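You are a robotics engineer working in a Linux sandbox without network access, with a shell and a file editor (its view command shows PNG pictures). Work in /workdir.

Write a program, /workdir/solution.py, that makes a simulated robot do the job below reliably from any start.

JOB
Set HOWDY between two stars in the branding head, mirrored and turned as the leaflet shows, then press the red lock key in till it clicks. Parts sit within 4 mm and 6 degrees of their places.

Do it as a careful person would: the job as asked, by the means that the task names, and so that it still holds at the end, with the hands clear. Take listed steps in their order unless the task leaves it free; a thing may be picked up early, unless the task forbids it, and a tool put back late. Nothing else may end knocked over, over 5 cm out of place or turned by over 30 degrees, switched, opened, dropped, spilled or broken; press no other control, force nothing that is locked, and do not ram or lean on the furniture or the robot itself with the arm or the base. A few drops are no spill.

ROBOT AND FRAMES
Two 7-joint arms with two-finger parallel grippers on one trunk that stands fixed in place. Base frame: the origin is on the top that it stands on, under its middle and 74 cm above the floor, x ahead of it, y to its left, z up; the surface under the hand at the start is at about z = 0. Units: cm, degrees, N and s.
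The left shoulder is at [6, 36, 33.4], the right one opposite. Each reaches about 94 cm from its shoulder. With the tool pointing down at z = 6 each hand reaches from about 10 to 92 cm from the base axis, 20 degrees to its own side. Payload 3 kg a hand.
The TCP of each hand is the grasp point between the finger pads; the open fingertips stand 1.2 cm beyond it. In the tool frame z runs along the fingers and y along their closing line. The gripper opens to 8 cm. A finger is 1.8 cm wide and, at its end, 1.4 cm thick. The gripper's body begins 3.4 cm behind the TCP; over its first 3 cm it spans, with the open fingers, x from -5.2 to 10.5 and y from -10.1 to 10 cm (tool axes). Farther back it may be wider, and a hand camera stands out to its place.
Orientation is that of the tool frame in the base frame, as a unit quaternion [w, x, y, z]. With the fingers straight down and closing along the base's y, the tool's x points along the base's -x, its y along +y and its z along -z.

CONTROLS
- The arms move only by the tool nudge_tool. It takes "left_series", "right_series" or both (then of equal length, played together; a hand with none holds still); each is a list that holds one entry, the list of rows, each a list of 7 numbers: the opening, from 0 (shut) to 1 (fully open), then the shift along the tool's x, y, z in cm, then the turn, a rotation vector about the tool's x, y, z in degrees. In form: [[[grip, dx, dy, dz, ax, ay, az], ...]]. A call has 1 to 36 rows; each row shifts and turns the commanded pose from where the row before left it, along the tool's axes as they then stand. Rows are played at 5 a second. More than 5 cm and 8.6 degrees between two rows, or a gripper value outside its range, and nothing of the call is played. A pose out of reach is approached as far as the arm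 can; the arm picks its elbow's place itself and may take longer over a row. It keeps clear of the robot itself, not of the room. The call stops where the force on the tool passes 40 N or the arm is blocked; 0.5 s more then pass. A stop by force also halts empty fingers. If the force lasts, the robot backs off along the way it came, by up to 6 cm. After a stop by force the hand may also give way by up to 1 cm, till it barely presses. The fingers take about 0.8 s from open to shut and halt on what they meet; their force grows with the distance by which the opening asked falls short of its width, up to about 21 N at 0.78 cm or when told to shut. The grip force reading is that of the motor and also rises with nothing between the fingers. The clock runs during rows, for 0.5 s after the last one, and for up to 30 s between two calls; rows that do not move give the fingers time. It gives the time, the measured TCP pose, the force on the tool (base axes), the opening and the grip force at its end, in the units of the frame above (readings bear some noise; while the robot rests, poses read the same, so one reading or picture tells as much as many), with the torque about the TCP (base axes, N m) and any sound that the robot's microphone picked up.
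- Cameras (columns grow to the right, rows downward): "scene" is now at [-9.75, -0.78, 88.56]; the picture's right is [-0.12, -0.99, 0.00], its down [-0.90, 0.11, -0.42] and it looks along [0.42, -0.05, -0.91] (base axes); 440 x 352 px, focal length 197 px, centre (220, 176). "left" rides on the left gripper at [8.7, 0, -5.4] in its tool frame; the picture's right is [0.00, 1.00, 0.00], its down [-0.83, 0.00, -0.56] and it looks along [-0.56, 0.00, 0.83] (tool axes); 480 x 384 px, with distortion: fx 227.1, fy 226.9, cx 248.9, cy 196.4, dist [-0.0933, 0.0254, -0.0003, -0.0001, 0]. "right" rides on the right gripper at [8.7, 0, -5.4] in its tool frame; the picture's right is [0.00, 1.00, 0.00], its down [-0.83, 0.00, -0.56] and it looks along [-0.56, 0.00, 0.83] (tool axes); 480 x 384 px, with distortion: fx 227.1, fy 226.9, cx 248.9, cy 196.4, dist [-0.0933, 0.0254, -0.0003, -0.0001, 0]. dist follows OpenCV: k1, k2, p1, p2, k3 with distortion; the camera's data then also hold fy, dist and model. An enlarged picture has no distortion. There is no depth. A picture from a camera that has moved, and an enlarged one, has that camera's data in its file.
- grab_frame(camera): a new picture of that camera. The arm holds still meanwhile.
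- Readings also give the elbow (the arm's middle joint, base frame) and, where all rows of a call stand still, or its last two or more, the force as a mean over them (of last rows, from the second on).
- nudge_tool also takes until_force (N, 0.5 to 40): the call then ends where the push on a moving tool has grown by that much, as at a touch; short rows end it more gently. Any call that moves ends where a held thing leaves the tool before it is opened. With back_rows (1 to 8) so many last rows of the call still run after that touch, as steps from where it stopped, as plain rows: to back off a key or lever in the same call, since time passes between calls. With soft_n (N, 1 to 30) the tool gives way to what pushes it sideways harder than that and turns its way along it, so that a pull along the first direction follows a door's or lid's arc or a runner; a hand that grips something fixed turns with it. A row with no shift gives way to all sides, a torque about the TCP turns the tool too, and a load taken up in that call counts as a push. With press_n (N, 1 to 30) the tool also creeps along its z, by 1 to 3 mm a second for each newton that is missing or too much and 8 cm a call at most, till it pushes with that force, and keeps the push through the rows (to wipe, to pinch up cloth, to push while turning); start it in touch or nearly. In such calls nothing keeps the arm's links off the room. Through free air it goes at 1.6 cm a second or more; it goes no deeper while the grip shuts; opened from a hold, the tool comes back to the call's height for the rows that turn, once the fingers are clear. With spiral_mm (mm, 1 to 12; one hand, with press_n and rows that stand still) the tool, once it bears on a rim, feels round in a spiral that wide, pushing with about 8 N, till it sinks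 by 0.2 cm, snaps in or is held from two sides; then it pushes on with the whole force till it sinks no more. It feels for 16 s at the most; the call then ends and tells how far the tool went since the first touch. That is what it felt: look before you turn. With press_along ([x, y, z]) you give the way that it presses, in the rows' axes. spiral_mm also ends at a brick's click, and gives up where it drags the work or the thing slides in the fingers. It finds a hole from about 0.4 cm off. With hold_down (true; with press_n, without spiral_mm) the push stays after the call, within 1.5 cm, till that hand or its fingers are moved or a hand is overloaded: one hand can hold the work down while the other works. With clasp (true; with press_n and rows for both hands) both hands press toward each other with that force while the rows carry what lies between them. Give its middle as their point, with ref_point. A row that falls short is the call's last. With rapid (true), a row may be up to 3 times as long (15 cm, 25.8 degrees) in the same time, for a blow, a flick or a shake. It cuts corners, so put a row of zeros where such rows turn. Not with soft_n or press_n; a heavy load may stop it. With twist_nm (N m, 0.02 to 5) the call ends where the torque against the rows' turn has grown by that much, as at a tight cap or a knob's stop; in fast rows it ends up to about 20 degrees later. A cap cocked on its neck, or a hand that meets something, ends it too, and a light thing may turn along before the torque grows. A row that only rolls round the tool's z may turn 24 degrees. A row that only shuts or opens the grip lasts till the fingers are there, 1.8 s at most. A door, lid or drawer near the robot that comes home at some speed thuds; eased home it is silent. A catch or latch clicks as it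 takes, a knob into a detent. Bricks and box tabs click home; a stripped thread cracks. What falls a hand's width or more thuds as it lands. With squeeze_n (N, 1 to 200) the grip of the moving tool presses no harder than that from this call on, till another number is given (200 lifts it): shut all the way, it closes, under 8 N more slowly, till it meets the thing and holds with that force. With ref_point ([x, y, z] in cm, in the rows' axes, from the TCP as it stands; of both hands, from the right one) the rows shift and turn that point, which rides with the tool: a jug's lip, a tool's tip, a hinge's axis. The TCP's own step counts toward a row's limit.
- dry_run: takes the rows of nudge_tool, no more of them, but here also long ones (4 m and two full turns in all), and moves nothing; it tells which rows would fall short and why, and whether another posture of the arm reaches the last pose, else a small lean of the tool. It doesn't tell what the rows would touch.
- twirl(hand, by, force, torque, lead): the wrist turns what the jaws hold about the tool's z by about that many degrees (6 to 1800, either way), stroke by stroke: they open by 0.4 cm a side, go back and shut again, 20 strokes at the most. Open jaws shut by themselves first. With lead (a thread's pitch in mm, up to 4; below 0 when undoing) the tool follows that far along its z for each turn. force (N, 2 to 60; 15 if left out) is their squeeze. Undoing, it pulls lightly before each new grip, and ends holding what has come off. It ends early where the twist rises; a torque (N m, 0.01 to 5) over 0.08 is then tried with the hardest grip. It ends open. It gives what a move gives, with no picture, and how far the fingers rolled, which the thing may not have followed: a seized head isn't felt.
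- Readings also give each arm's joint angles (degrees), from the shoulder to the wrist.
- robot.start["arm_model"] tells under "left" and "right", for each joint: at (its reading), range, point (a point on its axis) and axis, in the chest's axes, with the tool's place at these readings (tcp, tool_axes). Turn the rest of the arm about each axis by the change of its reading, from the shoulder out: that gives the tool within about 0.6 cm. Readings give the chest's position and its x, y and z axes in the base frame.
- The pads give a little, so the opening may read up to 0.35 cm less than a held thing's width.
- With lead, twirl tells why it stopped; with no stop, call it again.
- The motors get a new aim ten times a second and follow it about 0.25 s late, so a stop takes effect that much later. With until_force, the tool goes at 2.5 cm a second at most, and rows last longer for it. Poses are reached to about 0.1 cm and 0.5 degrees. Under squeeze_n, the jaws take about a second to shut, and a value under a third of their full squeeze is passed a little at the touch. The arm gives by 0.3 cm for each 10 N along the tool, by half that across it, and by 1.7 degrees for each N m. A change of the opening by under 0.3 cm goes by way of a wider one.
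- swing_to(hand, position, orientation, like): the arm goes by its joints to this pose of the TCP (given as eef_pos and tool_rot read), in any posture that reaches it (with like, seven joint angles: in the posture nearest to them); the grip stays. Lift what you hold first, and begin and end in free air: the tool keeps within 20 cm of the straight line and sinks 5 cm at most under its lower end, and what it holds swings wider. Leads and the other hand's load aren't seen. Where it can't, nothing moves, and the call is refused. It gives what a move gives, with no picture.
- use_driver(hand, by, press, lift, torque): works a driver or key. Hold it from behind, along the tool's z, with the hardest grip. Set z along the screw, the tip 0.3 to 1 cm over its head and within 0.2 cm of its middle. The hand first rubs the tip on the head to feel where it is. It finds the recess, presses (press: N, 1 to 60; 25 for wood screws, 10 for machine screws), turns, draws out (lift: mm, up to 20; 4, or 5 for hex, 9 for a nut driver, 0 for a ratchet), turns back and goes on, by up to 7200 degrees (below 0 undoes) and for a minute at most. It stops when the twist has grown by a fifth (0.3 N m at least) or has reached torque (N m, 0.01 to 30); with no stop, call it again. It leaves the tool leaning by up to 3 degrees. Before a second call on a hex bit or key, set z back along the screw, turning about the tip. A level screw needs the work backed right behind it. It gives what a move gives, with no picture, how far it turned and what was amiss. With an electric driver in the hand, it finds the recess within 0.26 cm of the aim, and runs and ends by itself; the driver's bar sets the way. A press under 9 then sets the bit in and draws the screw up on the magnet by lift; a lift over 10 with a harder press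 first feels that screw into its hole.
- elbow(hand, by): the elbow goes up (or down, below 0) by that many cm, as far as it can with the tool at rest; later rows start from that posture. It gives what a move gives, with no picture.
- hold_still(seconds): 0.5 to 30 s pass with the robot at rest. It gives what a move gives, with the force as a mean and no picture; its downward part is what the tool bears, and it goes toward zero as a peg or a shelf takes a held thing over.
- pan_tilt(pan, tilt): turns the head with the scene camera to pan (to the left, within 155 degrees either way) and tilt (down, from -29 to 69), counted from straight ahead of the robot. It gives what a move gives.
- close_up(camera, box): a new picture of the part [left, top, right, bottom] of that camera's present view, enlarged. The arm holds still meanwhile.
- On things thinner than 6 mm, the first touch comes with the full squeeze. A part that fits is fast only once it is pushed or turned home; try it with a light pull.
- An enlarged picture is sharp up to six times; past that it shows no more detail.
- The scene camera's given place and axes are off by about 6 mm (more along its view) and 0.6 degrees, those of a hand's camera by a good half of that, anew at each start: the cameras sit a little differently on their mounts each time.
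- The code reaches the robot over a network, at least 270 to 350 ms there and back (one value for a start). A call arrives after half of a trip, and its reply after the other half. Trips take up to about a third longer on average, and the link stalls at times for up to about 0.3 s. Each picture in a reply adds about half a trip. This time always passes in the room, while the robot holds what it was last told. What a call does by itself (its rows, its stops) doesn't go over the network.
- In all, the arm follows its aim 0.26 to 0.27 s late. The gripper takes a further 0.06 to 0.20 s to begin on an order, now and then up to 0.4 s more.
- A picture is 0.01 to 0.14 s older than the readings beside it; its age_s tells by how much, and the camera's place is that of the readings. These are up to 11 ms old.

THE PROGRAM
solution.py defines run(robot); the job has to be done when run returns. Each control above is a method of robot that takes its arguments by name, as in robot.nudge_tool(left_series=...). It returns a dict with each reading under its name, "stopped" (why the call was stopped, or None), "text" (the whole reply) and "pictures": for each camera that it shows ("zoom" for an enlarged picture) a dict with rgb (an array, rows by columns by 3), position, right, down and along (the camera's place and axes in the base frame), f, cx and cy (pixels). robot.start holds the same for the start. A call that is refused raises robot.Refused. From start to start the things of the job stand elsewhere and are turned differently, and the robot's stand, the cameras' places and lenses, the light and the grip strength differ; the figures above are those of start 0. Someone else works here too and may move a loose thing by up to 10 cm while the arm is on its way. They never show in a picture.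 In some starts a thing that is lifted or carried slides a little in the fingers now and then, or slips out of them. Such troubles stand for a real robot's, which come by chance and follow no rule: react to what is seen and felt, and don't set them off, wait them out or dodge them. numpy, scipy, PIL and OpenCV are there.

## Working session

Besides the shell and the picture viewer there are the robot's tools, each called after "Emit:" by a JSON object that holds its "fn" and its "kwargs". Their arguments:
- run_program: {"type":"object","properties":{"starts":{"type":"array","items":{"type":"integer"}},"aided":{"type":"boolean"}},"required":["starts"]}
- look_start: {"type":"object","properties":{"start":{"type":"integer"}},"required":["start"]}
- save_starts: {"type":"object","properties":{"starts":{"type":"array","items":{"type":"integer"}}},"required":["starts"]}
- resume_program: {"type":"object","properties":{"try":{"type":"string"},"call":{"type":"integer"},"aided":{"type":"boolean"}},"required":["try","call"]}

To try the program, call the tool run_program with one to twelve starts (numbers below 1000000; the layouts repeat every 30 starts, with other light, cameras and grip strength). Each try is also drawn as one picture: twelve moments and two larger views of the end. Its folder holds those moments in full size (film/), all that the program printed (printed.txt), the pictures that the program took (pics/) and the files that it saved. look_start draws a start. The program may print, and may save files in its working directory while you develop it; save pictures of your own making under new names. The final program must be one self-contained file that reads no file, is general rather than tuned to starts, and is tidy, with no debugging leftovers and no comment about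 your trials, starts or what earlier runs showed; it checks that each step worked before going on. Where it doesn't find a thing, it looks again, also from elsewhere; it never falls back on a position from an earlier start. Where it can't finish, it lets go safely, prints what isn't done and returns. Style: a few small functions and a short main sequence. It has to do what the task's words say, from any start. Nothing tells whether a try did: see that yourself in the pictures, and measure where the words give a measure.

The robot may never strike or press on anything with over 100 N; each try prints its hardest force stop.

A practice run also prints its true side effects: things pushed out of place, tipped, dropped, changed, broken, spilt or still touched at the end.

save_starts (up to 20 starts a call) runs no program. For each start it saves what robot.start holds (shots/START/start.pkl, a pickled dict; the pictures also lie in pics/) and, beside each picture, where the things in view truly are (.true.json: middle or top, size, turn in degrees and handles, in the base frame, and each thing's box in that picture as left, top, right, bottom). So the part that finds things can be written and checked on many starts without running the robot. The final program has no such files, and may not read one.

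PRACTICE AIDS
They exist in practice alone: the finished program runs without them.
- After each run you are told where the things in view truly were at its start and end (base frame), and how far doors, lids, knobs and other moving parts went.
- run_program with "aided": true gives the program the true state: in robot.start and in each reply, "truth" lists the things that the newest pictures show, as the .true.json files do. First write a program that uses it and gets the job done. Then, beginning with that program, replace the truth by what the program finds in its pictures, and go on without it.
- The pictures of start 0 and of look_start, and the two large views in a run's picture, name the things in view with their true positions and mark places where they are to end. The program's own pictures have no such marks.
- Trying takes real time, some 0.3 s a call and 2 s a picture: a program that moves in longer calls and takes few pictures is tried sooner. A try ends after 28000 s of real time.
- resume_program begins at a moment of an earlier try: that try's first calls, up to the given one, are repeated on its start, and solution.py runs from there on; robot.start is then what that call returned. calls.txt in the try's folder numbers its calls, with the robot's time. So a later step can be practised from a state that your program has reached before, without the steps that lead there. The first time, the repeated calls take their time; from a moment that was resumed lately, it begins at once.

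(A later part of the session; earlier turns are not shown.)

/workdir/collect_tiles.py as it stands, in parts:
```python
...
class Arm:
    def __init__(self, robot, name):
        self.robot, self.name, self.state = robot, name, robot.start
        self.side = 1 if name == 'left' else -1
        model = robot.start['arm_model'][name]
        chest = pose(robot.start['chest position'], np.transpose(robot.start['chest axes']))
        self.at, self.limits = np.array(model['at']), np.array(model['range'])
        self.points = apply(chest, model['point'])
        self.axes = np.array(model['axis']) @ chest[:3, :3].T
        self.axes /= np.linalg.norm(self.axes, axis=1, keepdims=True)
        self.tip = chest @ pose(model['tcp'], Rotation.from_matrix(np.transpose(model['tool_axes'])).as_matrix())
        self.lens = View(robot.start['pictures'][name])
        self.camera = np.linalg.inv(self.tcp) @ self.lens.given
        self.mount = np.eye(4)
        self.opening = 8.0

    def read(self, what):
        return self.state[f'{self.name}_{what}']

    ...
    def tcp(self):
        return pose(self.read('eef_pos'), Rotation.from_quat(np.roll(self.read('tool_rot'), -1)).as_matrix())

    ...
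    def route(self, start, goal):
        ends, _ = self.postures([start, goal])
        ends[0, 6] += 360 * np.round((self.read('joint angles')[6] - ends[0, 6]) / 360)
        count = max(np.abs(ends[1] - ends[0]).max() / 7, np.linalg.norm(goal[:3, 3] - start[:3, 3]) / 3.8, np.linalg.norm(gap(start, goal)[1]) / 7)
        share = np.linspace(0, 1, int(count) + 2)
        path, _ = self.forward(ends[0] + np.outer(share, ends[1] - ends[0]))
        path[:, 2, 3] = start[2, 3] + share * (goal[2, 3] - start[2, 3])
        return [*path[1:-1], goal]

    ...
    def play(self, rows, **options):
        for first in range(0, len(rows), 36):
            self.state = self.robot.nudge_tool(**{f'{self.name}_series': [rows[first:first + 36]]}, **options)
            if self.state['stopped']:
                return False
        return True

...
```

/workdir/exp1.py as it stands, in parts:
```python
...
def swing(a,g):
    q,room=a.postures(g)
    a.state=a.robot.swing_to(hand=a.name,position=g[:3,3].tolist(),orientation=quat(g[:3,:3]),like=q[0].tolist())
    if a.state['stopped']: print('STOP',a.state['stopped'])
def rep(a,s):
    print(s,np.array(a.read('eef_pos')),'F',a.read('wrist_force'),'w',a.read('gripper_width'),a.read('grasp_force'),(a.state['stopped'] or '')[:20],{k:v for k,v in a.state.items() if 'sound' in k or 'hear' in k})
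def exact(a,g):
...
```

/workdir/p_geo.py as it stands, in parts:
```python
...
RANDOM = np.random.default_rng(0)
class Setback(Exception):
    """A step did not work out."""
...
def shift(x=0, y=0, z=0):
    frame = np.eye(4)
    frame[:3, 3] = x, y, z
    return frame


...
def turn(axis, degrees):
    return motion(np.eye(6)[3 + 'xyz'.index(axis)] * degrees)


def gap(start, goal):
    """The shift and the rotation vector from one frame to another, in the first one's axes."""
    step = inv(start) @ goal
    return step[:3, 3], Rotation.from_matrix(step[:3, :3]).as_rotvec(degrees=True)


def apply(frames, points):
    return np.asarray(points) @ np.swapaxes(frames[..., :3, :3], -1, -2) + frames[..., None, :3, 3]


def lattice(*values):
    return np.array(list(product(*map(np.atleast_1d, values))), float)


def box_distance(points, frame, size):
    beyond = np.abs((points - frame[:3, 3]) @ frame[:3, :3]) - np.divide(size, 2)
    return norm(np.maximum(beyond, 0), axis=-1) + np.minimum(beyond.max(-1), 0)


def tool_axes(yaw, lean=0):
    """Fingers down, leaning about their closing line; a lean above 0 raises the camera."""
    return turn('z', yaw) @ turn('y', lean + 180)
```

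```bash
cd /workdir && cat > p_arm.py <<'EOF'

# ---------------------------------------------------------------- arms

FINGERTIP = 1.23
HOVER = 9.0
FLOOR = 6.5
HAND = np.vstack([lattice((-3, 3), np.linspace(-10.1, 10.1, 9), (-3.4, -7)),
                  lattice(-5.2, (-3, 0, 3), (-4.45, -8)),
                  lattice(9.2, (-2.5, 0, 2.5), -5), lattice(11.2, (-2.5, 0, 2.5), (-7.8, -10))])
HAND_BALLS = np.vstack([lattice(0, (-7, -2.4, 2.4, 7), -7, 4), lattice(0, (-2, 2), -1, 2.6),
                        [(8.7, 0, -7.5, 3.5), (-3, 0, -6.5, 3), (0, 0, -14, 5)]])
RADII = np.r_[10, 8, 7.5, 7.5, 6.5, 7, 7, 6.5, 6, 6, 6, 5.5, 5.5, HAND_BALLS[:, 3]]
# Postures to start the search from: elbow up, elbow to either side, wrist turned over either way.
SEEDS = np.array([(0, 25, 0, 120, 0, 40, 0), (70, 25, -70, 120, 0, 40, 0), (-70, 25, 70, 120, 0, 40, 0),
                  (0, 17, 0, 160, 143, 0, 0), (0, 17, 0, 160, -143, 0, 0)], float)


def strain(value, least, ample):
    """A cost that is 0 from an ample value on, 1 at the least one and endless below that."""
    return np.where(value < least, np.inf, np.maximum((ample - value) / (ample - least), 0) ** 2)


class Chain:
    """The kinematics of one arm, for many postures at once."""

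    def __init__(self, start, name):
        model = start['arm_model'][name]
        self.at = np.array(model['at'])
        self.low, self.high = np.transpose(model['range'])
        self.points = np.array(model['point']) + start['chest position']
        self.axes = model['axis'] / norm(model['axis'], axis=1, keepdims=True)
        self.tip = shift(*np.add(model['tcp'], start['chest position']))
        self.tip[:3, :3] = Rotation.from_matrix(np.transpose(model['tool_axes'])).as_matrix()
        self.screws = np.zeros((7, 4, 4))
        self.screws[:, :3, :3] = np.cross(np.eye(3), self.axes[:, None])
        self.screws[:, :3, 3] = np.cross(self.points, self.axes)

    def forward(self, joints):
        """The tool's frame, a point on each joint's axis, and the axes."""
        angles = np.radians(joints - self.at)[..., None, None]
        links = np.eye(4) + np.sin(angles) * self.screws + (1 - np.cos(angles)) * (self.screws @ self.screws)
        for k in range(1, 7):
            links[:, k] = links[:, k - 1] @ links[:, k]
        points = apply(links, self.points[:, None])[:, :, 0]
        return links[:, 6] @ self.tip, points, (links[..., :3, :3] @ self.axes[..., None])[..., 0]

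    def balls(self, joints):
        """The centres of the balls of RADII that cover the arm, from its foot to its hand."""
        tool, points, axes = self.forward(joints)
        _, shoulder, arm, elbow, _, wrist, flange = np.swapaxes(points, 0, 1)
        hinge, knee, knuckle = 5.5 * axes[:, 1], 4.5 * axes[:, 3], 6.5 * axes[:, 5]
        links = [shoulder - (2, 0, 29), shoulder - (0, 0, 15), shoulder + hinge, shoulder - hinge,
                 (shoulder + arm) / 2, elbow + knee, elbow - knee, (2 * elbow + wrist) / 3,
                 (elbow + 2 * wrist) / 3, wrist + knuckle, wrist - knuckle / 2,
                 flange - 8 * tool[:, :3, 2], flange]
        return np.hstack([np.stack(links, 1), apply(tool, HAND_BALLS[:, :3])])

    def room(self, joints):
        return np.minimum(joints - self.low, self.high - joints).min(-1)

    def aim(self, goals, seeds):
        """The seed postures, with the first and the last joint turned toward the goals."""
        out = goals[:, :2, 3] - 20 * goals[:, :2, 2] - self.points[0, :2]
        joints = seeds.copy()
        joints[:, 0] += np.sign(self.axes[0, 2]) * np.degrees(np.arctan2(out[:, 1], out[:, 0]))
        tool, _, axes = self.forward(joints)
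        side = np.cross(tool[:, :3, 1], goals[:, :3, 1]) * axes[:, 6]
        joints[:, 6] = np.degrees(np.arctan2(side.sum(1), (tool[:, :3, 1] * goals[:, :3, 1]).sum(1)))
        return joints

    def solve(self, goals, joints):
        """Postures near the given ones that reach the goals, and their room to the joints' limits."""
        joints, middle = joints.copy(), (self.low[6] + self.high[6]) / 2
        for ease in np.r_[np.zeros(4), np.full(12, 0.5), np.zeros(3)]:
            joints[:, 6] = (joints[:, 6] - middle + 180) % 360 + middle - 180
            tool, points, axes = self.forward(joints)
            twist = np.cross(tool[:, :3, :3], goals[:, :3, :3], axis=1).sum(2) / 2
            error = np.hstack([goals[:, :3, 3] - tool[:, :3, 3], 30 * twist])[..., None]
            effect = np.radians(np.dstack([np.cross(axes, tool[:, None, :3, 3] - points), 30 * axes]))
            jacobian = np.swapaxes(effect, 1, 2)
            away = ease * (np.maximum(self.low + 20 - joints, 0) + np.minimum(self.high - 20 - joints, 0))
            need = error - jacobian @ away[..., None]
            step = (effect @ np.linalg.solve(jacobian @ effect + 5e-4 * np.eye(6), need))[..., 0] + away
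            joints += step / np.maximum(1, np.abs(step).max(1, keepdims=True) / 25)
        facing = (tool[:, :3, :3] * goals[:, :3, :3]).sum((1, 2)) > 2.9
        return joints, np.where(facing & (norm(error[..., 0], axis=1) < 0.2), self.room(joints), -99)


class Arm:
    """One arm with its gripper and its camera. It moves only while the other one is parked."""

    def __init__(self, robot, name, walls):
        self.robot, self.name, self.walls, self.state = robot, name, walls, robot.start
        self.chain = Chain(robot.start, name)
        self.side = np.sign(self.chain.points[0, 1])
        self.lens = robot.start['pictures'][name]
        self.mount = inv(self.tcp) @ given_frame(self.lens)
        self.opening, self.other = 8.0, None
        self.home = np.array([60 * self.side * np.sign(self.chain.axes[0, 2]), -25, 0, 125, 0, 70, 0])

    def read(self, what):
        return np.array(self.state[f'{self.name}_{what}'])

    @property
    def joints(self):
        return self.read('joint angles')

    @property
    def tcp(self):
        frame = shift(*self.read('eef_pos'))
        frame[:3, :3] = Rotation.from_quat(np.roll(self.read('tool_rot'), -1)).as_matrix()
        return frame

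    def clearance(self, joints, floor=FLOOR, other=None):
        """How far the arm keeps from a level floor, the tall things, its own foot and the other arm."""
        balls = self.chain.balls(joints)
        theirs = self.other.chain.balls((self.other.home if other is None else other)[None])
        gaps = [balls[:, 5:, 2] - RADII[5:] - floor, balls[:, 5:13, 2] - RADII[5:13]]
        gaps += [box_distance(balls[:, 5:], *box) - RADII[5:] for box in self.walls]
        for first, near in ((9, balls[:, :5]), (5, theirs)):
            apart = norm(balls[:, first:, None] - near[:, None], axis=-1) - RADII[:near.shape[1]]
            gaps.append(apart.min(2) - RADII[first:])
        return np.hstack(gaps).min(1)

    def postures(self, goals, rise=0, seeds=len(SEEDS)):
        """The best posture at each goal, or so high above it that the tool can sink to it, and its cost."""
        tried = np.repeat(goals, seeds, 0)
        joints = self.chain.aim(tried, np.tile(SEEDS[:seeds], (len(goals), 1)))
        cost = np.zeros(len(tried))
        for height in (0, rise / 2, rise) if rise else (0,):
            live = np.isfinite(cost)
            if live.any():
                joints[live], room = self.chain.solve(shift(z=height) @ tried[live], joints[live])
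                clear = self.clearance(joints[live], FLOOR if height == rise else -9)
                cost[live] = np.maximum(cost[live], 2 * strain(room, 5, 20) + strain(clear, 0, 2))
        cost += np.abs(joints[:, [2, 4]]).sum(1) / 150 + np.abs(joints - self.joints).sum(1) / 800
        best = cost.reshape(-1, seeds).argmin(1) + seeds * np.arange(len(goals))
        return joints[best], cost[best]

    def route(self, start, goal):
        """Postures that lead to the goal with nothing in the way, or None."""
        def clearance(joints):
            return self.clearance(joints, other=self.other.joints)

        def passable(a, b):
            return clearance(np.linspace(a, b, 2 + int(np.abs(b - a).max() / 2))).min() > least

        least = min(0, *clearance(np.array([start, goal]))) - 0.2
        if passable(start, goal):
            return [goal]
        for spread in (8, 16, 30, 50):
            vias = start + RANDOM.random((300, 1)) * (goal - start) + RANDOM.normal(0, spread, (300, 7))
            vias = vias[(self.chain.room(vias) > 8) & (clearance(vias) > least + 2)]
            for via in sorted(vias, key=lambda via: norm(via - start) + norm(via - goal))[:40]:
                if passable(start, via) and passable(via, goal):
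                    return [via, goal]
        return None

    def swing(self, goal):
        """Go to a posture by the joints, round whatever is in the way."""
        if goal is not self.home and np.abs(self.other.joints - self.other.home).max() > 15:
            self.other.swing(self.other.home)
        route = self.route(self.joints, goal)
        if route is None and goal is not self.home:
            self.swing(self.home)
            route = self.route(self.joints, goal)
        if route is None:
            raise Setback(f'no free way for the {self.name} arm')
        for end in route:
            legs = int(np.ceil(np.abs((end - self.joints) / (60, 60, 60, 60, 60, 60, 120)).max()))
            for posture in np.linspace(self.joints, end, legs + 1)[1:]:
                tool = self.chain.forward(posture[None])[0][0]
                self.call('swing_to', hand=self.name, position=tool[:3, 3].tolist(), like=posture.tolist(),
                          orientation=np.roll(Rotation.from_matrix(tool[:3, :3]).as_quat(), 1).tolist())
                if self.state['stopped']:
                    raise Setback(self.state['stopped'])

    def call(self, control, **arguments):
        try:
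            self.state = getattr(self.robot, control)(**arguments)
        except self.robot.Refused as refusal:
            raise Setback(f'{control} was refused: {refusal}') from None

    def move(self, goal, step=3.0, **options):
        """Go straight to a frame in rows of that length. Tells whether nothing stopped the tool."""
        way, twist = gap(self.tcp, goal)
        count = min(33, int(np.ceil(max(norm(way) / step, norm(twist) / 6, 1))))
        back = Rotation.from_rotvec(-twist / count, degrees=True).as_matrix()
        rows = [[*np.linalg.matrix_power(back, k) @ way / count, *twist / count] for k in range(count)]
        self.play(rows + [[0] * 6] * 2, **options)
        return not self.state['stopped']

    def play(self, rows, **options):
        series = [[[self.opening / 8, *map(float, row)] for row in rows]]
        self.call('nudge_tool', **{f'{self.name}_series': series}, **options)

    def settle(self, goal, within=0.06):
        """Go to a frame and correct what is left over."""
        for _ in range(4):
            self.move(goal, until_force=8)
            way, twist = gap(self.tcp, goal)
            if self.state['stopped'] or norm(way) < within and norm(twist) < 0.6:
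                break
        if norm(way) > 0.4 or norm(twist) > 2:
            raise Setback(f'the {self.name} hand stopped short')

    def set_grip(self, opening):
        self.opening = opening
        self.play([[0] * 6] * 2)
        return float(self.read('gripper_width'))

    def look(self, target, size):
        """An enlarged picture, about so many cm wide, of a point."""
        whole = View(self.lens, self.tcp, self.mount)
        depth = apply(inv(whole.frame), [target])[0, 2]
        half = np.clip(size / 2 * whole.focal[0] / depth, 40, 240) * np.array([1, 0.8])
        middle = np.clip(whole.project(target), half, self.lens['rgb'].shape[1::-1] - half)
        box = np.round([*middle - half, *middle + half]).astype(int).tolist()
        return View(self.robot.close_up(camera=self.name, box=box)['pictures']['zoom'], self.tcp, self.mount)

EOF
cat > p_plan.py <<'EOF'

# ---------------------------------------------------------------- planning

PAD = lattice(np.linspace(-0.8, 0.8, 7), 0, np.linspace(-0.4, 1.15, 7))
LEANS = (0, 12, -12, 25, -25, 38, -36, -40, 50, 54)
UPRIGHT = np.eye(4)
LYING = [turn('x', 90), turn('x', -90), turn('y', 90), turn('y', -90)]


@dataclass
class Way:
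    """One carry: the arm, the tool's frame in the part's, the part's goal, the postures above both ends."""
    cost: float
    arm: Arm
    grip: np.ndarray
    goal: np.ndarray
    above_start: np.ndarray
    above_goal: np.ndarray


def fingers(opening):
    """Points on the edges of both fingers, in the tool's frame."""
    one = np.vstack([lattice((-0.9, 0, 0.9), (0, 0.7, 1.4), (FINGERTIP, 0)), lattice((-1, 1), 2.7, -2)])
    one[:, 1] += opening / 2
    return np.vstack([one, one * (1, -1, 1)])


def grips(part, frame):
    """Grips across opposite sides of the part lying at a frame, in the part's frame, and their costs."""
    found, rise = [], part.span(frame[2, :3]) / 2
    for axis, sign in product(np.argsort(np.abs(frame[2, :3]))[:2], (1, -1)):
        across = sign * frame[:3, axis]
        level = shift(*frame[:3, 3]) @ turn('z', np.degrees(np.arctan2(-across[0], across[1])))
        aside = max(0.4, part.span(level[:3, 0] @ frame[:3, :3]) / 2 - 0.8)
        for lean, offset, depth in product(LEANS, (0, aside, -aside), (1.05, 1.5)):
            tip = shift(offset, 0, rise - depth + 0.9 * abs(np.sin(np.radians(lean))))
            grip = inv(frame) @ level @ tip @ tool_axes(0, lean) @ shift(z=-FINGERTIP)
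            cover = np.mean(box_distance(apply(grip, PAD), UPRIGHT, part.size - (0, 0, 0.15)) < 0)
            if cover > 0.3:
                found.append((abs(lean) / 50 + abs(offset) / 4 + 1 - cover, grip))
    found.sort(key=lambda pair: pair[0])
    return np.array([grip for _, grip in found]), np.array([cost for cost, _ in found])


def hand_room(bench, part, frames, held):
    """How far the opened hand, in these grips on the part at these frames, keeps from all that lies low."""
    tools = frames @ held
    tips = apply(tools, np.array([fingers(part.span(grip[:3, 1]) + PLAY) for grip in held]))
    body = apply(tools, HAND)
    points = np.hstack([tips, body])
    under = frames[..., 2, 3] - part.span(frames[..., 2, :3]) / 2
    gaps = [tips[..., 2] - np.reshape(under, (-1, 1)), body[..., 2] - 0.2,
            np.maximum(bench.free_radius(body) - 1, body[..., 2] - 3.6)]
    gaps += [box_distance(points, *box) for box in bench.low_boxes(part)]
    return np.hstack(gaps).min(1)


def one_of_each(tools):
    """The index of the first of all tool frames that share their axes and about their place."""
    keys = np.hstack([np.round(tools[:, :3, :3] * 20).reshape(-1, 9), np.round(tools[:, :2, 3] / 4)])
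    return np.sort(np.unique(keys, axis=0, return_index=True)[1])


def ways(bench, part, frame, goals, goal_costs):
    """The carries that bring the part from a frame to one of the goals, the easiest first."""
    held, costs = grips(part, frame)
    costs = costs + strain(hand_room(bench, part, frame, held), 0.12, 0.4)
    to, by = np.nonzero(((goals[:, None] @ held)[..., 2, 2] < -0.55) & np.isfinite(costs))
    if not len(to):
        return []
    costs = goal_costs[to] + costs[by] + strain(hand_room(bench, part, goals[to], held[by]), 0.12, 0.4)
    order = np.argsort(costs)[:np.isfinite(costs).sum()]
    order = order[one_of_each((goals[to] @ held[by])[order])] if len(order) else order
    found = []
    for arm in bench.arms if len(order) else []:
        used, use = np.unique(by[order], return_inverse=True)
        starts, start_costs = arm.postures(frame @ held[used], HOVER)
        sums = costs[order] + start_costs[use]
        best = np.argsort(sums)[:min(150, np.isfinite(sums).sum())]
        if len(best):
            pick = order[best]
            ends, end_costs = arm.postures(goals[to[pick]] @ held[by[pick]], HOVER, 5 if len(best) < 30 else 1)
            found += [Way(cost, arm, held[by[k]], goals[to[k]], start, end) for cost, k, start, end
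                      in zip(sums[best] + end_costs, pick, starts[use[best]], ends) if np.isfinite(cost)]
    return sorted(found, key=lambda way: way.cost)


def resting_places(bench, part, attitudes):
    """Frames in which the part can be put down on a free piece of the table, and their costs."""
    frames, costs = [], []
    for (x, y, radius), attitude, yaw in product(bench.free_spots(), attitudes, range(0, 360, 45)):
        frames.append(shift(x, y, part.span(attitude[2, :3]) / 2) @ turn('z', yaw) @ attitude)
        costs.append(strain(radius, 0, 12) * 3)
    return np.array(frames), np.array(costs)


def plan(bench, part, frame, carries):
    """The first of so many carries that end in the part's slot, or None."""
    if carries == 1:
        slots = bench.slots(part)
        return next(iter(ways(bench, part, frame, slots, np.zeros(len(slots)))), None)
    if carries > 2 and frame[2, 2] > 0.7:
        return None
    attitudes = {2: [UPRIGHT], 3: LYING, 4: [turn('x', 180)]}[carries]
    tried = set()
    for way in ways(bench, part, frame, *resting_places(bench, part, attitudes)):
        if len(tried) < 10 and way.goal.tobytes() not in tried:
            tried.add(way.goal.tobytes())
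            if plan(bench, part, way.goal, carries - 1):
                return way
    return None

EOF
cat > p_things.py <<'EOF'

# ---------------------------------------------------------------- the things of the job

ORDER = ('star', 'Y', 'D', 'W', 'O', 'H', 'star', 'key')
WIDTHS = dict(star=2.15, Y=1.45, D=1.6, W=2.4, O=1.9, H=1.75, A=2.05, E=1.3, L=1.2, key=1.4)
SYMMETRIC = ('O', 'H', 'key')
HEAD = np.array([18, 5.6, 2.6])
CHANNEL = np.array([15, 2.12, 1.0])
BOARD_TOP = 0.8
PLAY = 1.0
MAP_CORNER, MAP_SCALE, MAP_SHAPE = np.array([2, -66]), 4, (240, 528)


@dataclass(eq=False)
class Part:
    """A type or the key. Its frame is at its middle, with z to its face and y to the top of its letter."""
    kind: str
    frame: np.ndarray

    @property
    def size(self):
        return np.array([WIDTHS[self.kind], 2.0, 3.4 if self.kind == 'key' else 2.3])

    def span(self, direction):
        return np.abs(direction) @ self.size


class Bench:
    """What is known of the table. The head's frame is under its middle, with x to LOCK and y to the handle."""

    def __init__(self, robot):
        self.walls = [(shift(-2, 0, 50), (16, 14, 100))]
        self.arms = left, right = [Arm(robot, name, self.walls) for name in ('left', 'right')]
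        left.other, right.other = right, left
        self.head, self.loose, self.seated = None, [], []
        self.clutter = np.zeros(MAP_SHAPE)

    def slots(self, part):
        """The frames in which the part is the next one in the row."""
        start = sum(WIDTHS[kind] for kind in ORDER[:len(self.seated)]) - CHANNEL[0] / 2
        slot = self.head @ shift(start + part.size[0] / 2, 0, HEAD[2] - CHANNEL[2] + part.size[2] / 2)
        return np.array([slot, slot @ turn('z', 180)] if part.kind in SYMMETRIC else [slot])

    def low_boxes(self, but):
        """The head, its handle, the row of types in it and the loose parts, as frames and sizes."""
        row = sum(WIDTHS[kind] for kind in self.seated)
        boxes = [(self.head @ shift(z=HEAD[2] / 2), HEAD), (self.head @ shift(0, 10.4, 1.35), (2.7, 15.2, 2.7))]
        boxes += [(self.head @ shift((row - CHANNEL[0]) / 2, 0, 2.7), (row, HEAD[1], 2.1))] if row else []
        return boxes + [(part.frame, part.size) for part in self.loose if part is not but]

    def free_radius(self, points):
        """How far the table is bare round these points."""
        cells = np.clip((points[..., :2] - MAP_CORNER) * MAP_SCALE, 0, np.subtract(MAP_SHAPE, 1)).astype(int)
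        return self.clutter[cells[..., 0], cells[..., 1]]

    def free_spots(self):
        """The middles of the largest bare pieces of table, each with its radius."""
        spots = lattice(range(18, 52), self.head[1, 3] + np.arange(-50, 46), 0)
        radii = np.min([self.free_radius(spots)] + [box_distance(spots, *box) for box in self.walls]
                       + [box_distance(spots, *box) for box in self.low_boxes(None)], 0)
        found = []
        while radii.max() > 4 and len(found) < 8:
            best = radii.argmax()
            found.append((*spots[best, :2], radii[best]))
            radii[norm(spots - spots[best], axis=1) < 10] = 0
        return found

EOF
cat > p_see.py <<'EOF'

def given_frame(picture):
    frame = shift(*picture['position'])
    axes = np.column_stack([picture[axis] for axis in ('right', 'down', 'along')])
    frame[:3, :3] = Rotation.from_matrix(axes).as_matrix()
    return frame


class View:
    def __init__(self, picture, tcp, mount):
        self.rgb, self.tcp, self.frame = picture['rgb'], tcp, tcp @ mount
        self.focal = np.array([picture['f'], picture.get('fy', picture['f'])])
        self.centre = np.array([picture['cx'], picture['cy']])
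        self.dist = picture.get('dist', np.zeros(5))

    def project(self, points):
        local = (np.asarray(points, float) - self.frame[:3, 3]) @ self.frame[:3, :3]
        flat = local[..., :2] / np.maximum(local[..., 2:], 0.1)
        r2 = (flat ** 2).sum(-1, keepdims=True)
        return self.centre + self.focal * flat * (1 + self.dist[0] * r2 + self.dist[1] * r2 ** 2)
EOF
cat > dev_truth.py <<'EOF'

# ---- dev only
np.set_printoptions(precision=2,suppress=True,linewidth=170)
def kind_of(t):
    n=t['name']
    return 'star' if n=='star type' else 'key' if n=='lock key' else n[7].upper() if n.endswith(' type') else None
def truth_bench(bench,T,rng=np.random.default_rng(0)):
    m=np.ones(MAP_SHAPE,'u1'); m[[0,-1]]=0; m[:,[0,-1]]=0; bench.loose=[]
    for t in T:
        F=shift(*t['centre'][:2])@turn('z',t['yaw']); k=kind_of(t)
        c=(apply(F,np.array([(1,1,0),(1,-1,0),(-1,-1,0),(-1,1,0)])*t['size']/2)[:,:2]-MAP_CORNER)*MAP_SCALE
        if t['name']=='branding head': bench.head=F@shift(0,-7.6)
        cv2.fillPoly(m,[np.round(c[:,::-1]).astype('i4')],0)
        if 'leaflet' in t['name']: bench.walls.append((F@shift(0,-9.65)@turn('x',-27)@shift(0,5,15),(46,14,34)))
        if k:
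            p=Part(k,shift(z=t['centre'][2])@F)
            if t['tilt']:
                h=t['foot_top_z'][1]-t['foot_top_z'][0]
                p.frame=p.frame@(turn('x',90*rng.choice([-1,1])) if abs(h-2)<0.04 else turn('y',90*rng.choice([-1,1])))
                p.frame[2,3]=p.span(p.frame[2,:3])/2
            bench.loose.append(p)
    for s in(-1,1): cv2.circle(m,(int((36*s+66)*4),12),40,0,-1)
    bench.clutter=cv2.distanceTransform(m,cv2.DIST_L2,5)/MAP_SCALE
    bench.walls.append((shift(50,bench.head[1,3]+78,13),(40,40,26)))
EOF
cat > t_plan.py <<'EOF'
import sys
exec(''.join(open(f).read() for f in('p_geo.py','p_arm.py','p_see.py','p_things.py','p_plan.py','dev_truth.py')))
import pickle,time
class R: pass
L=pickle.load(open('layouts.pkl','rb'))
for k in (map(int,sys.argv[1:]) if sys.argv[1:] else range(30)):
    r=R(); r.start=pickle.load(open(f'shots/{k}/start.pkl','rb')); b=Bench(r); truth_bench(b,L[k]); t0=time.time(); out=[]
    for kind in ORDER:
        p=next(p for p in b.loose if p.kind==kind); o=kind+('*' if p.frame[2,2]<.5 else '')+':'
        for i in range(4):
            w=None
            for n in (1,2,3,4):
                if w:=plan(b,p,p.frame,n): break
            if not w: o+='FAIL(%.0f,%.0f)'%tuple(p.frame[:2,3]); break
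            lean=np.degrees(np.arcsin((p.frame@w.grip)[2,0]))
            o+='%s%.1f%s%s '%(w.arm.name[0],w.cost,'' if abs(lean)<1 else '/%d'%round(lean),'!' if max(abs(w.above_start[4]),abs(w.above_goal[4]))>100 else '')
            p.frame=w.goal
            if n==1: break
        b.loose.remove(p); b.seated.append(kind); out.append(o)
    print(k,'%.0fs'%(time.time()-t0),''.join(out),flush=True)
EOF
OMP_NUM_THREADS=1 timeout 550 python3 t_plan.py
```

```text
0 3s star:r1.5 Y:l2.0 D:r1.4 W:l1.6 O:l1.8 H:r2.0 star:l1.6 key:l1.7 
1 7s star:r1.7 Y:l1.9 D:r2.8/25 W:l2.1 O*:l1.0 l4.5/50! r1.8 H:l1.4 star:r1.9 key:l2.5/38 
2 8s star:r3.2/25 Y:r2.5/50 r6.6/-12! D:r3.1/12 W:l2.9/38 l3.1/25 O:r1.9/12 H:l1.8 star:l2.5/-12 key:l1.6 
3 4s star:r2.5/25 Y:r4.0/12! D:FAIL(22,42)W:r2.1 O:r2.2 H:r1.7 star:l4.3/54 key:l1.7 
4 7s star*:r1.0 r2.7/-36 r3.7/38 Y:l2.6 D:r2.3/12 W*:r2.6/-36 r4.9/38 O:l2.3 H:l1.7 star:l2.5/25 key:l1.7/12 
5 7s star:l1.4 Y:l1.9 D:l2.4/-12 l2.2/12 W:l0.4 l2.0/12 O:r1.8/12 H:r1.4 star:l2.4/12 key:l1.3 
6 7s star:r1.1 Y:l1.3 l2.6 D:r2.0 W:l1.6 O:l1.8/12 H:r3.3 star:r4.0/-25! l2.6/25 key:l1.6 
7 3s star:r1.9 Y:l2.0 D:l1.8 W:l2.2/-12 O:r4.9/25 H:l1.7 star:l1.7 key:l1.4 
8 17s star:l1.5 Y:l1.8/-12 r1.5 D:r1.0 r1.3 W*:l0.5 l5.0/-36! l2.7/-12 O*:r0.6 r2.5/-36 l2.5/12 H:l1.3 star:FAIL(19,25)key:l1.7 
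9 9s star:r1.2 Y:l2.3 D:r2.3/-36 r3.2/25 W:l2.3 O*:l0.7 r4.0/54 r2.6/25 H:l1.4 star:FAIL(19,-33)key:l1.8 
10 7s star:r1.2 Y*:l1.2/12 r3.6/50 r1.8 D:r2.1 W:l2.4/-12 O:l2.6/-12 H:FAIL(17,24)star:l2.0/-12 key:l1.8 
11 4s star:r1.1 Y:r2.7/25 D:r2.4/-12 W:l2.1 O:l1.9 H:l0.5 l1.3 star:l2.8/12 key:l1.5 
12 2s star:l2.5/25 Y:l4.1/25 D:r4.0/38! W:r2.1/12 O:r2.2 H:l5.1/-12! star:r1.3 key:l1.3 
13 5s star:l2.3/12 Y:r1.8/12 D:r1.4 W:l2.4 O:l2.0/12 H:r2.9/-12 star:r1.5 key*:l0.5 l3.5/-36 l3.3/-25 
14 9s star:l1.3 Y:l1.8 D*:r1.2 r4.0/54 r3.0/25 W:r1.6/12 O:r1.9 H:l3.5/38 star:l1.7 key*:l1.2 r3.1/50 r2.0/38 
15 8s star:FAIL(20,39)Y:r2.1 D*:r0.5 r3.1/50 l3.9 W:r2.3 O:l2.5/12 H:r2.1 star:r1.8 key:l1.3 
16 4s star:FAIL(15,44)Y:r1.7 D:r1.9 W:r1.7/12 O:r1.7 H:r1.4 star:r1.7 key:l1.4 
17 9s star:r1.6 Y:r1.5 D:r2.8 W*:r2.1/-36 r1.4/12 O:l3.0 H:r1.8 star*:l1.7/25 l2.9/54 l3.8/-25! key:l1.6/12 
18 2s star:r1.1 Y:r1.6 D:l2.7/-12 W:l3.1/-12 O:r2.0 H:r2.2 star:r2.4/25 key:l1.7 
19 2s star:r1.6 Y:r2.0 D:r2.9/-12 W:r1.9/12 O:r1.9 H:r1.8 star:l2.0/12 key:l1.2 
20 2s star:l1.5 Y:l1.8 D:r1.5 W:l2.4/12 O:l2.3/12 H:l1.6 star:r2.4/12 key:l1.7/12 
21 5s star:r1.3 Y:r1.6 D:r2.0 W:r2.1/12 O:r2.3 H:r2.9/-12 star:r2.7 key*:l0.5 l3.4/50! r2.0/25 
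22 10s star:l2.2/12 Y:l2.8 D:r1.9 W*:l0.5 l4.5/-36 r2.0/12 O:r0.6 r1.8 H:r2.3/-25 r2.2/12 star:l1.5 key:l1.6 
23 10s star:l1.4 Y:r1.8 D*:r1.5 r3.9/54 r3.0/25 W:l3.4/25 O:l2.4/-12 H*:r1.4 r3.5/54 r2.8/12 star:r1.4 key:l1.4 
24 8s star:l1.6/12 Y:r1.4 D:l2.0 W*:l0.4 l3.9/50 r2.4/-12 O:r2.1 H:r1.4 star:r1.9 key:l1.5/12 
25 9s star:l1.9 Y:l2.1 D*:r0.9 r4.4/54 l1.6 W:l1.8/-12 O:l1.8 H:l1.6 star:r5.7/-12! r3.5/12 key:l1.9 
26 6s star:r1.7 Y:r1.5 D*:l1.0 r4.6/54 r2.5/25 W:r1.9/12 O:l1.9/12 H:r3.5/-12 star:r1.4 key:l1.6 
27 3s star:r3.4/38 Y:r2.0 D:r1.5 W:l2.7/12 O:r1.9 H:l2.0/12 star:l1.4 key:l1.3 
28 11s star*:r0.8 r2.3/-36 l2.7/-25 Y:l1.4 l1.8 D:r1.8 W:r1.5/12 O:l1.9 H:r1.3 star*:FAIL(16,-30)key:l1.4 
29 3s star:r1.2 Y:r1.5 D:r2.7/-12 W:l2.9/12 O:l1.8 H:l1.9/12 star:l1.4 key:l1.6 
```

```bash
cd /workdir && python3 - <<'EOF'
s=open('p_arm.py').read()
s=s.replace("""[(8.7, 0, -7.5, 3.5), (-3, 0, -6.5, 3), (0, 0, -14, 5)]])
RADII = np.r_[10, 8, 7.5, 7.5, 6.5, 7, 7, 6.5, 6, 6, 6, 5.5, 5.5, HAND_BALLS[:, 3]]""","""[(8.7, 0, -7.5, 3.5), (-3, 0, -6.5, 3)], lattice(0, 0, (-13, -19, -25), 5)])
RADII = np.r_[9.5, 7, 7, 6.3, 6.3, 6.5, 6.3, 6.3, 6.5, 6, 5.3, 5.3, HAND_BALLS[:, 3]]""")
s=s.replace("""        _, shoulder, arm, elbow, _, wrist, flange = np.swapaxes(points, 0, 1)
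        hinge, knee, knuckle = 5.5 * axes[:, 1], 4.5 * axes[:, 3], 6.5 * axes[:, 5]
        links = [shoulder - (2, 0, 29), shoulder - (0, 0, 15), shoulder + hinge, shoulder - hinge,
                 (shoulder + arm) / 2, elbow + knee, elbow - knee, (2 * elbow + wrist) / 3,
                 (elbow + 2 * wrist) / 3, wrist + knuckle, wrist - knuckle / 2,
                 flange - 8 * tool[:, :3, 2], flange]
""","""        shoulder, arm, elbow, _, wrist = np.swapaxes(points[:, 1:6], 0, 1)
        hinge, knee, knuckle = 6.8 * axes[:, 1], 5 * axes[:, 3], 8 * axes[:, 5]
        links = [shoulder - (1.5, 0, 30), shoulder - (0, 0, 21), shoulder - (0, 0, 11) - hinge / 3,
                 shoulder + hinge, shoulder - hinge, (shoulder + arm) / 2, elbow + knee, elbow - knee,
                 wrist - 24 * along, wrist - 11 * along + knuckle * 0.7, wrist + knuckle, wrist]
""").replace("        hinge, knee, knuckle = 6.8","        along = axes[:, 4] * np.sign((axes[:, 4] * (wrist - elbow)).sum(1, keepdims=True))\n        hinge, knee, knuckle = 6.8")
s=s.replace("balls[:, 5:13, 2] - RADII[5:13]","balls[:, 5:12, 2] - RADII[5:12]").replace("((9, balls[:, :5]), (5, theirs))","((9, balls[:, :6]), (5, theirs))")
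s=s.replace("np.array([60 * self.side","np.array([PARK * self.side")
open('p_arm.py','w').write(s)
EOF
sed -i 's/^import sys$/import sys,os; PARK=float(os.environ.get("PARK",90))/' t_plan.py
for p in 90 130; do (PARK=$p OMP_NUM_THREADS=1 python3 t_plan.py 3 8 9 10 15 16 28 6 22 26 27 > /tmp/o$p) & done; wait; cat /tmp/o90; echo; cat /tmp/o130
```

```text
3 3s star:r2.5/25 Y:r4.0/12! D:l6.8/12! W:r2.1 O:r2.1 H:r1.7 star:l4.2/54 key:l1.7 
8 15s star:l1.5 Y:l1.8/-12 r1.5 D:r1.0 r1.3 W*:r2.1/-36 l2.2 O*:r0.6 r3.2/50 l2.2/-12 H:l1.3 star:r1.1 r1.4 key:l1.7 
9 12s star:r1.2 Y:l2.3 D:r2.4/-36 r3.2/25 W:l2.3 O*:l0.6 r4.0/54 r3.1/-12 H:l1.4 star:l2.6/-12 l1.5 key:l1.8 
10 11s star:r1.2 Y*:l1.0 r3.2/-36 r4.7/12! D:r2.1 W:l2.4/-12 O:l2.6/-12 H:r1.3 l1.5 star:l1.8 key:l1.7 
15 9s star:FAIL(20,39)Y:r2.2 D*:r0.5 r4.0/50! l3.1/12 W:r2.3 O:l2.5/12 H:r2.1 star:r2.0/12 key:l1.3 
16 6s star:l8.7/54! l2.4/12 Y:r1.7 D:r1.9 W:r1.9/12 O:r1.7 H:r1.4 star:r1.7 key:l1.4 
28 9s star*:r0.7 r2.3/-36 l2.6/-25 Y:l2.8 D:r1.8 W:r1.5/12 O:l1.9 H:r1.3 star*:FAIL(16,-30)key:l1.4 
6 3s star:r1.1 Y:l2.7 D:r2.0 W:l1.6 O:l1.8/12 H:r3.3 star:r3.8/-12 key:l1.5 
22 10s star:l2.2/12 Y:l2.2 D:r1.9 W*:l0.5 r3.8/54 r4.0/12! O:r0.6 r1.8 H:r2.4/-25 r2.2/12 star:l1.5 key:l1.6 
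26 3s star:r1.8 Y:r1.5 D*:l3.6/54 r1.4 W:r1.9/12 O:l1.9/12 H:r5.0/38! star:r1.4 key:l1.4 
27 3s star:r3.6/38 Y:r2.0 D:r1.5 W:l2.7/12 O:r1.9 H:l2.0/12 star:l1.4 key:l1.3 

3 3s star:r2.5/25 Y:r4.0/12! D:l6.8/12! W:r2.1 O:r2.1 H:r1.7 star:l4.2/54 key:l1.7 
8 14s star:l1.5 Y:l1.8/-12 r1.5 D:r1.0 r1.3 W*:r2.1/-36 l2.2 O*:r0.6 r3.2/50 l2.2/-12 H:l1.3 star:r1.0 r1.4 key:l1.7 
9 12s star:r1.2 Y:l2.3 D:r2.4/-36 r3.2/25 W:l2.3 O*:l0.6 r4.0/54 r3.1/-12 H:l1.4 star:l2.0/-12 l1.5 key:l1.8 
10 11s star:r1.2 Y*:l0.9 r3.2/-36 r4.7/12! D:r2.1 W:l2.4/-12 O:l2.6/-12 H:r1.3 l1.5 star:l1.8 key:l1.7 
15 10s star:FAIL(20,39)Y:r2.2 D*:r0.5 r4.0/50! l3.1/12 W:r2.3 O:l2.5/12 H:r2.1 star:r2.0/12 key:l1.3 
16 7s star:l8.7/54! l2.4/12 Y:r1.7 D:r1.7 W:r1.9/12 O:r1.7 H:r1.4 star:r1.7 key:l1.4 
28 9s star*:r0.7 r2.3/-36 l2.6/-25 Y:l2.8 D:r1.8 W:r1.5/12 O:l1.9 H:r1.3 star*:FAIL(16,-30)key:l1.4 
6 3s star:r1.1 Y:l2.7 D:r2.0 W:l1.6 O:l1.8/12 H:r2.2/12 star:r3.1/-12 key:l1.5 
22 11s star:l2.2/12 Y:l2.2 D:r1.9 W*:l0.5 r3.8/54 r4.0/12! O:r0.6 r1.8 H:r2.1/-25 r2.2/12 star:l1.5 key:l1.6 
26 4s star:r1.8 Y:r1.5 D*:l3.6/54 r1.4 W:r1.9/12 O:l1.9/12 H:r4.5/38! star:r1.4 key:l1.4 
27 3s star:r3.4/38 Y:r2.0 D:r1.5 W:l2.7/12 O:r1.9 H:l2.0/12 star:l1.4 key:l1.3 
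```

```bash
cd /workdir && python3 - <<'EOF'
s=open('p_arm.py').read().replace('PARK * self.side','100 * self.side'); open('p_arm.py','w').write(s)
s=open('p_plan.py').read()
a=s.index('def grips'); b=s.index('def hand_room')
s=s[:a]+'''def grips(part, frame, skews):
    """Grips across opposite sides of the part lying at a frame, in the part's frame, and their costs."""
    found, rise = [], part.span(frame[2, :3]) / 2
    for axis, skew, flip in product(np.argsort(np.abs(frame[2, :3]))[:2], skews, (0, 180)):
        yaw = np.degrees(np.arctan2(-frame[0, axis], frame[1, axis]))
        level = inv(frame) @ shift(*frame[:3, 3]) @ turn('z', yaw + flip + skew)
        aside = max(0.4, part.span(level[:3, 0]) / 2 - 0.8)
        for lean, offset, depth in product(LEANS, (0,) if skew else (0, aside, -aside), (1.05, 1.5)):
            tip = shift(offset, 0, rise - depth + 0.9 * abs(np.sin(np.radians(lean))))
            grip = level @ tip @ tool_axes(0, lean) @ shift(z=-FINGERTIP)
            cover = np.mean(box_distance(apply(grip, PAD) * (1, 1, 1.07), UPRIGHT, part.size) < 0)
            if cover > 0.3:
                found.append((abs(lean) / 50 + abs(skew) / 10 + abs(offset) / 4 + 1 - cover, grip))
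    return np.array([grip for _, grip in found]), np.array([cost for cost, _ in found])


'''+s[b:]
s=s.replace('''def ways(bench, part, frame, goals, goal_costs):
    """The carries that bring the part from a frame to one of the goals, the easiest first."""
    held, costs = grips(part, frame)
''','''def ways(bench, part, frame, held, costs, goals, goal_costs):
    """The carries that bring the part from a frame to one of the goals in one of the grips, easiest first."""
''')
a=s.index('def plan(')
s=s[:a]+'''def plan(bench, part, frame, carries, limit):
    """The first of so many carries that end in the part's slot and each cost less than the limit, or None."""
    if carries == 1:
        held, costs = grips(part, frame, [0])
        costs[(np.abs(held[:, 1, 1]) < 0.9) | (held[:, 2, 2] > -0.88)] = np.inf
        goals = bench.slots(part)
        goal_costs = np.zeros(len(goals))
    else:
        attitude = {2: [UPRIGHT], 3: LYING, 4: [turn('x', 180)]}[carries]
        same = abs(frame[2, 2] - attitude[0][2, 2]) < 0.5
        held, costs = grips(part, frame, (0, 22, -22) if same else [0])
        goals, goal_costs = resting_places(bench, part, attitude)
    tried = set()
    for way in ways(bench, part, frame, held, costs, goals, goal_costs):
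        if way.cost < limit + 1.5 * (carries > 1) and len(tried) < 10 and way.goal.tobytes() not in tried:
            tried.add(way.goal.tobytes())
            if carries == 1 or plan(bench, part, way.goal, carries - 1, limit):
                return way
    return None


def next_carry(bench, part):
    """The next carry toward the slot, and whether it is the last. Easy carries go before few carries."""
    fewest = 2 - round(part.frame[2, 2])
    for limit, carries in product((3.5, 5, np.inf), (fewest, fewest + 1)):
        if way := plan(bench, part, part.frame, carries, limit):
            return way, carries == 1
    raise Setback(f'the {part.kind} is out of reach')

'''
open('p_plan.py','w').write(s)
s=open('t_plan.py').read()
s=s.replace('''            w=None
            for n in (1,2,3,4):
                if w:=plan(b,p,p.frame,n): break
''','''            try: w,n=next_carry(b,p)
            except Setback: w=None
''').replace("o+='%s%.1f%s%s '%(","o+='%s%s%.1f%s%s '%('~' if np.abs(w.grip[:3,1]).max()<.99 else '',")
open('t_plan.py','w').write(s)
EOF
(OMP_NUM_THREADS=1 python3 t_plan.py 2 3 4 8 9 10 15 16 >/tmp/o1) & OMP_NUM_THREADS=1 python3 t_plan.py 28 6 22 26 27 12 17 25 7 > /tmp/o2; wait; cat /tmp/o1 /tmp/o2
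python3 -c "
import pickle
L=pickle.load(open('/workdir/layouts.pkl','rb'))
for k in (14,28,23): print([t for t in L[k] if t['tilt']])"
```

```text
2 10s star:r3.1/25 Y:l2.3/12 l2.0 D:r3.1/12 W:l2.8/38 l3.1/25 O:r1.9/12 H:l1.8 star:l1.5 key:l1.6 
3 24s star:l2.3/-12 r1.4 Y:l0.9 r2.1 D:l6.8/12! W:r2.1 O:r2.1 H:r1.7 star:l3.9/54 l2.2/12 key:l1.7 
4 10s star*:r1.1 r3.5/54 r1.9 Y:l2.6 D:r2.3/12 W*:r2.9/-36 r2.4/12 O:l2.3 H:l1.6 star:l2.4/25 key:l2.0 
8 20s star:l1.5 Y:l1.8/-12 r1.5 D:r0.9 r1.4 W*:r2.1/-36 l2.2 O*:r0.5 r4.0/50! l2.2/-12 H:l1.3 star:r1.0 r1.2 key:l1.9 
9 21s star:r1.2 Y:l2.3 D:r2.4/-36 r3.2/25 W:l2.3 O*:l0.6 l1.1/12 r3.1/54 r3.1/-12 H:l1.4 star:l2.2/-12 l1.5 key:l1.7/12 
10 9s star:r2.1 Y*:l0.9 r3.7/50 r1.8 D:r2.1 W:l2.4/-12 O:l2.6/12 H:r1.4 l1.8 star:l1.8 key:l1.9 
15 20s star:~l8.6/54 l2.9/25 Y:r2.2 D*:r0.6 r2.7/-36 l3.1/12 W:r2.3 O:l2.5/12 H:r2.1 star:r2.0/12 key:l1.3 
16 14s star:~l6.3/54 l3.2/12 Y:r1.7 D:r1.8 W:r1.9/12 O:r1.7 H:r1.4 star:r1.7 key:l1.4/12 
28 13s star*:r0.7 r2.8/54 l2.3/12 Y:l2.8 D:r1.8 W:r1.5/12 O:l1.9 H:r1.3 star*:~l4.3/-12 r2.7/-36 r1.2 key:l2.0/12 
6 2s star:l1.1 Y:l2.7 D:r2.0 W:l1.6 O:l1.8/12 H:r2.8/25 star:r3.5/-12 key:l1.5 
22 11s star:l2.2/12 Y:l2.2 D:r1.9 W*:l0.5 l3.4/54 r2.3/12 O:r0.6 r2.0 H:r2.3/-25 r2.2/12 star:l1.5 key:l1.6 
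26 7s star:r1.9 Y:r1.5 D*:l3.6/54 r1.4 W:r1.9/12 O:l1.9/12 H:r2.8/38 r1.4 star:r1.4 key:l1.4 
27 14s star:FAIL(21,39)Y:r2.0 D:r1.5 W:l2.7/12 O:r1.7 H:l2.1 star:l1.4 key:l1.3 
12 10s star:l2.5/25 Y:l3.1 D:r2.0/25 r1.4 W:r2.1/12 O:r2.2 H:l3.8! l2.0/12 star:r1.3 key:l1.3 
17 16s star:r1.6 Y:r1.5 D:r2.8/-12 W*:l0.7 l2.8/-36 r1.8/12 O:l3.0 H:r1.8 star*:l1.7/25 l2.8/54 l2.8/25 key:l1.9 
25 5s star:l1.7 Y:l2.1 D*:r0.8 r4.2/54 l1.7 W:l1.8/-12 O:l1.8 H:l1.6 star:l2.3/-12 key:l2.0/-12 
7 6s star:r1.9 Y:l1.9 D:l1.8 W:l2.1/-12 O:r1.6/25 r3.0/12 H:l2.1 star:l1.7 key:l1.3 
[{'name': 'lock key', 'centre': [29.6, -12.3, 0.7], 'size': [1.4, 2.0, 3.4], 'yaw': -38.0, 'tilt': 90, 'foot_top_z': [0.0, 1.4]}, {'name': 'letter d type', 'centre': [24.7, 23.0, 0.8], 'size': [1.6, 2.0, 2.3], 'yaw': 35.0, 'tilt': 90, 'foot_top_z': [0.0, 1.6]}]
[{'name': 'star type', 'centre': [28.4, 13.1, 1.1], 'size': [2.2, 2.0, 2.3], 'yaw': 104.0, 'tilt': 90, 'foot_top_z': [0.0, 2.2]}, {'name': 'star type', 'centre': [15.9, -29.5, 1.1], 'size': [2.2, 2.0, 2.3], 'yaw': -22.0, 'tilt': 90, 'foot_top_z': [0.0, 2.2]}]
[{'name': 'letter d type', 'centre': [33.8, 30.0, 0.8], 'size': [1.6, 2.0, 2.3], 'yaw': -53.0, 'tilt': 90, 'foot_top_z': [0.0, 1.6]}, {'name': 'letter h type', 'centre': [29.4, 25.5, 0.9], 'size': [1.8, 2.0, 2.3], 'yaw': 176.0, 'tilt': 90, 'foot_top_z': [0.0, 1.8]}]
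```

```bash
cd /workdir && cat > exp2.py <<'EOF'
import pickle
def rep(a,s):
    extra=[l for l in a.state['text'].split('\n') if 'sound' in l or 'hear' in l or 'click' in l]
    print(s,a.read('eef_pos'),'F',a.read('wrist_force'),'w',a.read('gripper_width'),(a.state['stopped'] or '')[:50],extra)
def truths(r): return r['truth']['things'] if isinstance(r['truth'],dict) else r['truth']
def run(robot):
    t0=truths(robot.start)
    k=max(LAY,key=lambda k:sum(any(t['name']==u['name'] and norm(np.subtract(t['centre'],u['centre']))<0.25 for u in LAY[k]) for t in t0))
    b=Bench(robot); print('layout',k)
    for a in b.arms: a.move(shift(z=max(0,37-a.tcp[2,3]))@a.tcp)
    for a in sorted(b.arms,key=lambda a:-a.side*a.tcp[1,3]): a.swing(a.home)
    truth_bench(b,LAY[k])
    for kind in ORDER:
      p=next(p for p in b.loose if p.kind==kind)
      if p.frame[2,2]<.5: b.seated.append(kind); continue
      try:
        last=False
        while not last:
            w,last=next_carry(b,p); a=w.arm
            a.set_grip(p.span(w.grip[:3,1])+PLAY); a.swing(w.above_start); tool=p.frame@w.grip
            q0=a.joints
            a.settle(shift(z=2)@tool,0.15); a.move(tool,0.4,until_force=5); a.settle(tool); q1=a.joints
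            wd=a.set_grip(0); a.move(shift(z=HOVER)@tool)
            print(kind,a.name,'%.1f'%w.cost,'w',wd,np.round(w.above_start),'dq',np.abs(q0-w.above_start).max().round(),np.round(q1),a.state['time'])
            a.swing(w.above_goal); tool=w.goal@w.grip
            if last:
                along=b.head[:3,0]; tool=shift(*along*(0.2 if kind!='key' else 0.1))@tool
                a.settle(shift(z=1.8)@tool); a.move(shift(z=-0.2)@tool,0.2,until_force=4); dz=a.tcp[2,3]-tool[2,3]
                if kind!='key': a.move(shift(*along*-0.45)@a.tcp,0.05,until_force=2.5)
                print('   dz %.2f'%dz,'x',(inv(b.head)@a.tcp@inv(w.grip))[0,3].round(2),np.round(a.joints))
                if kind=='key':
                    a.look(tool[:3,3],8)
                    for f in (3,5,8,12,16,20,30):
                        a.move(shift(z=-0.6)@a.tcp,0.1,until_force=f); rep(a,'press %d'%f); a.look(tool[:3,3],8)
                        if 'click' in a.state['text']: print(a.state.keys()); break
            else:
                a.settle(shift(z=1.5)@tool,0.15); a.move(shift(z=-0.3)@tool,0.2,until_force=3)
            a.set_grip(wd+0.9); a.move(shift(z=HOVER)@tool); p.frame=w.goal
      except Setback as e:
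        print('SETBACK',kind,e,a.read('eef_pos'),np.round(a.joints),np.round(w.above_start),np.round(w.above_goal)); a.set_grip(4); a.move(shift(z=8)@a.tcp)
      b.loose.remove(p); b.seated.append(kind)
    a.look(b.head[:3,3],20)
    if k==0:
        a=b.arms[0]; a.set_grip(3)
        for lean in(-45,-52,58):
            T=shift(20,0,4)@tool_axes(-90 if lean>0 else 90,lean); q,c=a.postures(T[None],HOVER); a.swing(q[0]); a.settle(shift(z=2)@T); a.move(shift(z=-3)@T,0.15,until_force=3); rep(a,'lean %d'%lean); print(a.read('wrist_torque')); a.move(shift(z=HOVER)@T)
EOF
cat > mk_exp.sh <<'EOF'
cat p_geo.py p_arm.py p_see.py p_things.py p_plan.py dev_truth.py > solution.py
python3 -c "
import pickle
print('LAY=',pickle.load(open('layouts.pkl','rb')))" >> solution.py
cat $1 >> solution.py
EOF
sh mk_exp.sh exp2.py
```

```text
(no output)
```

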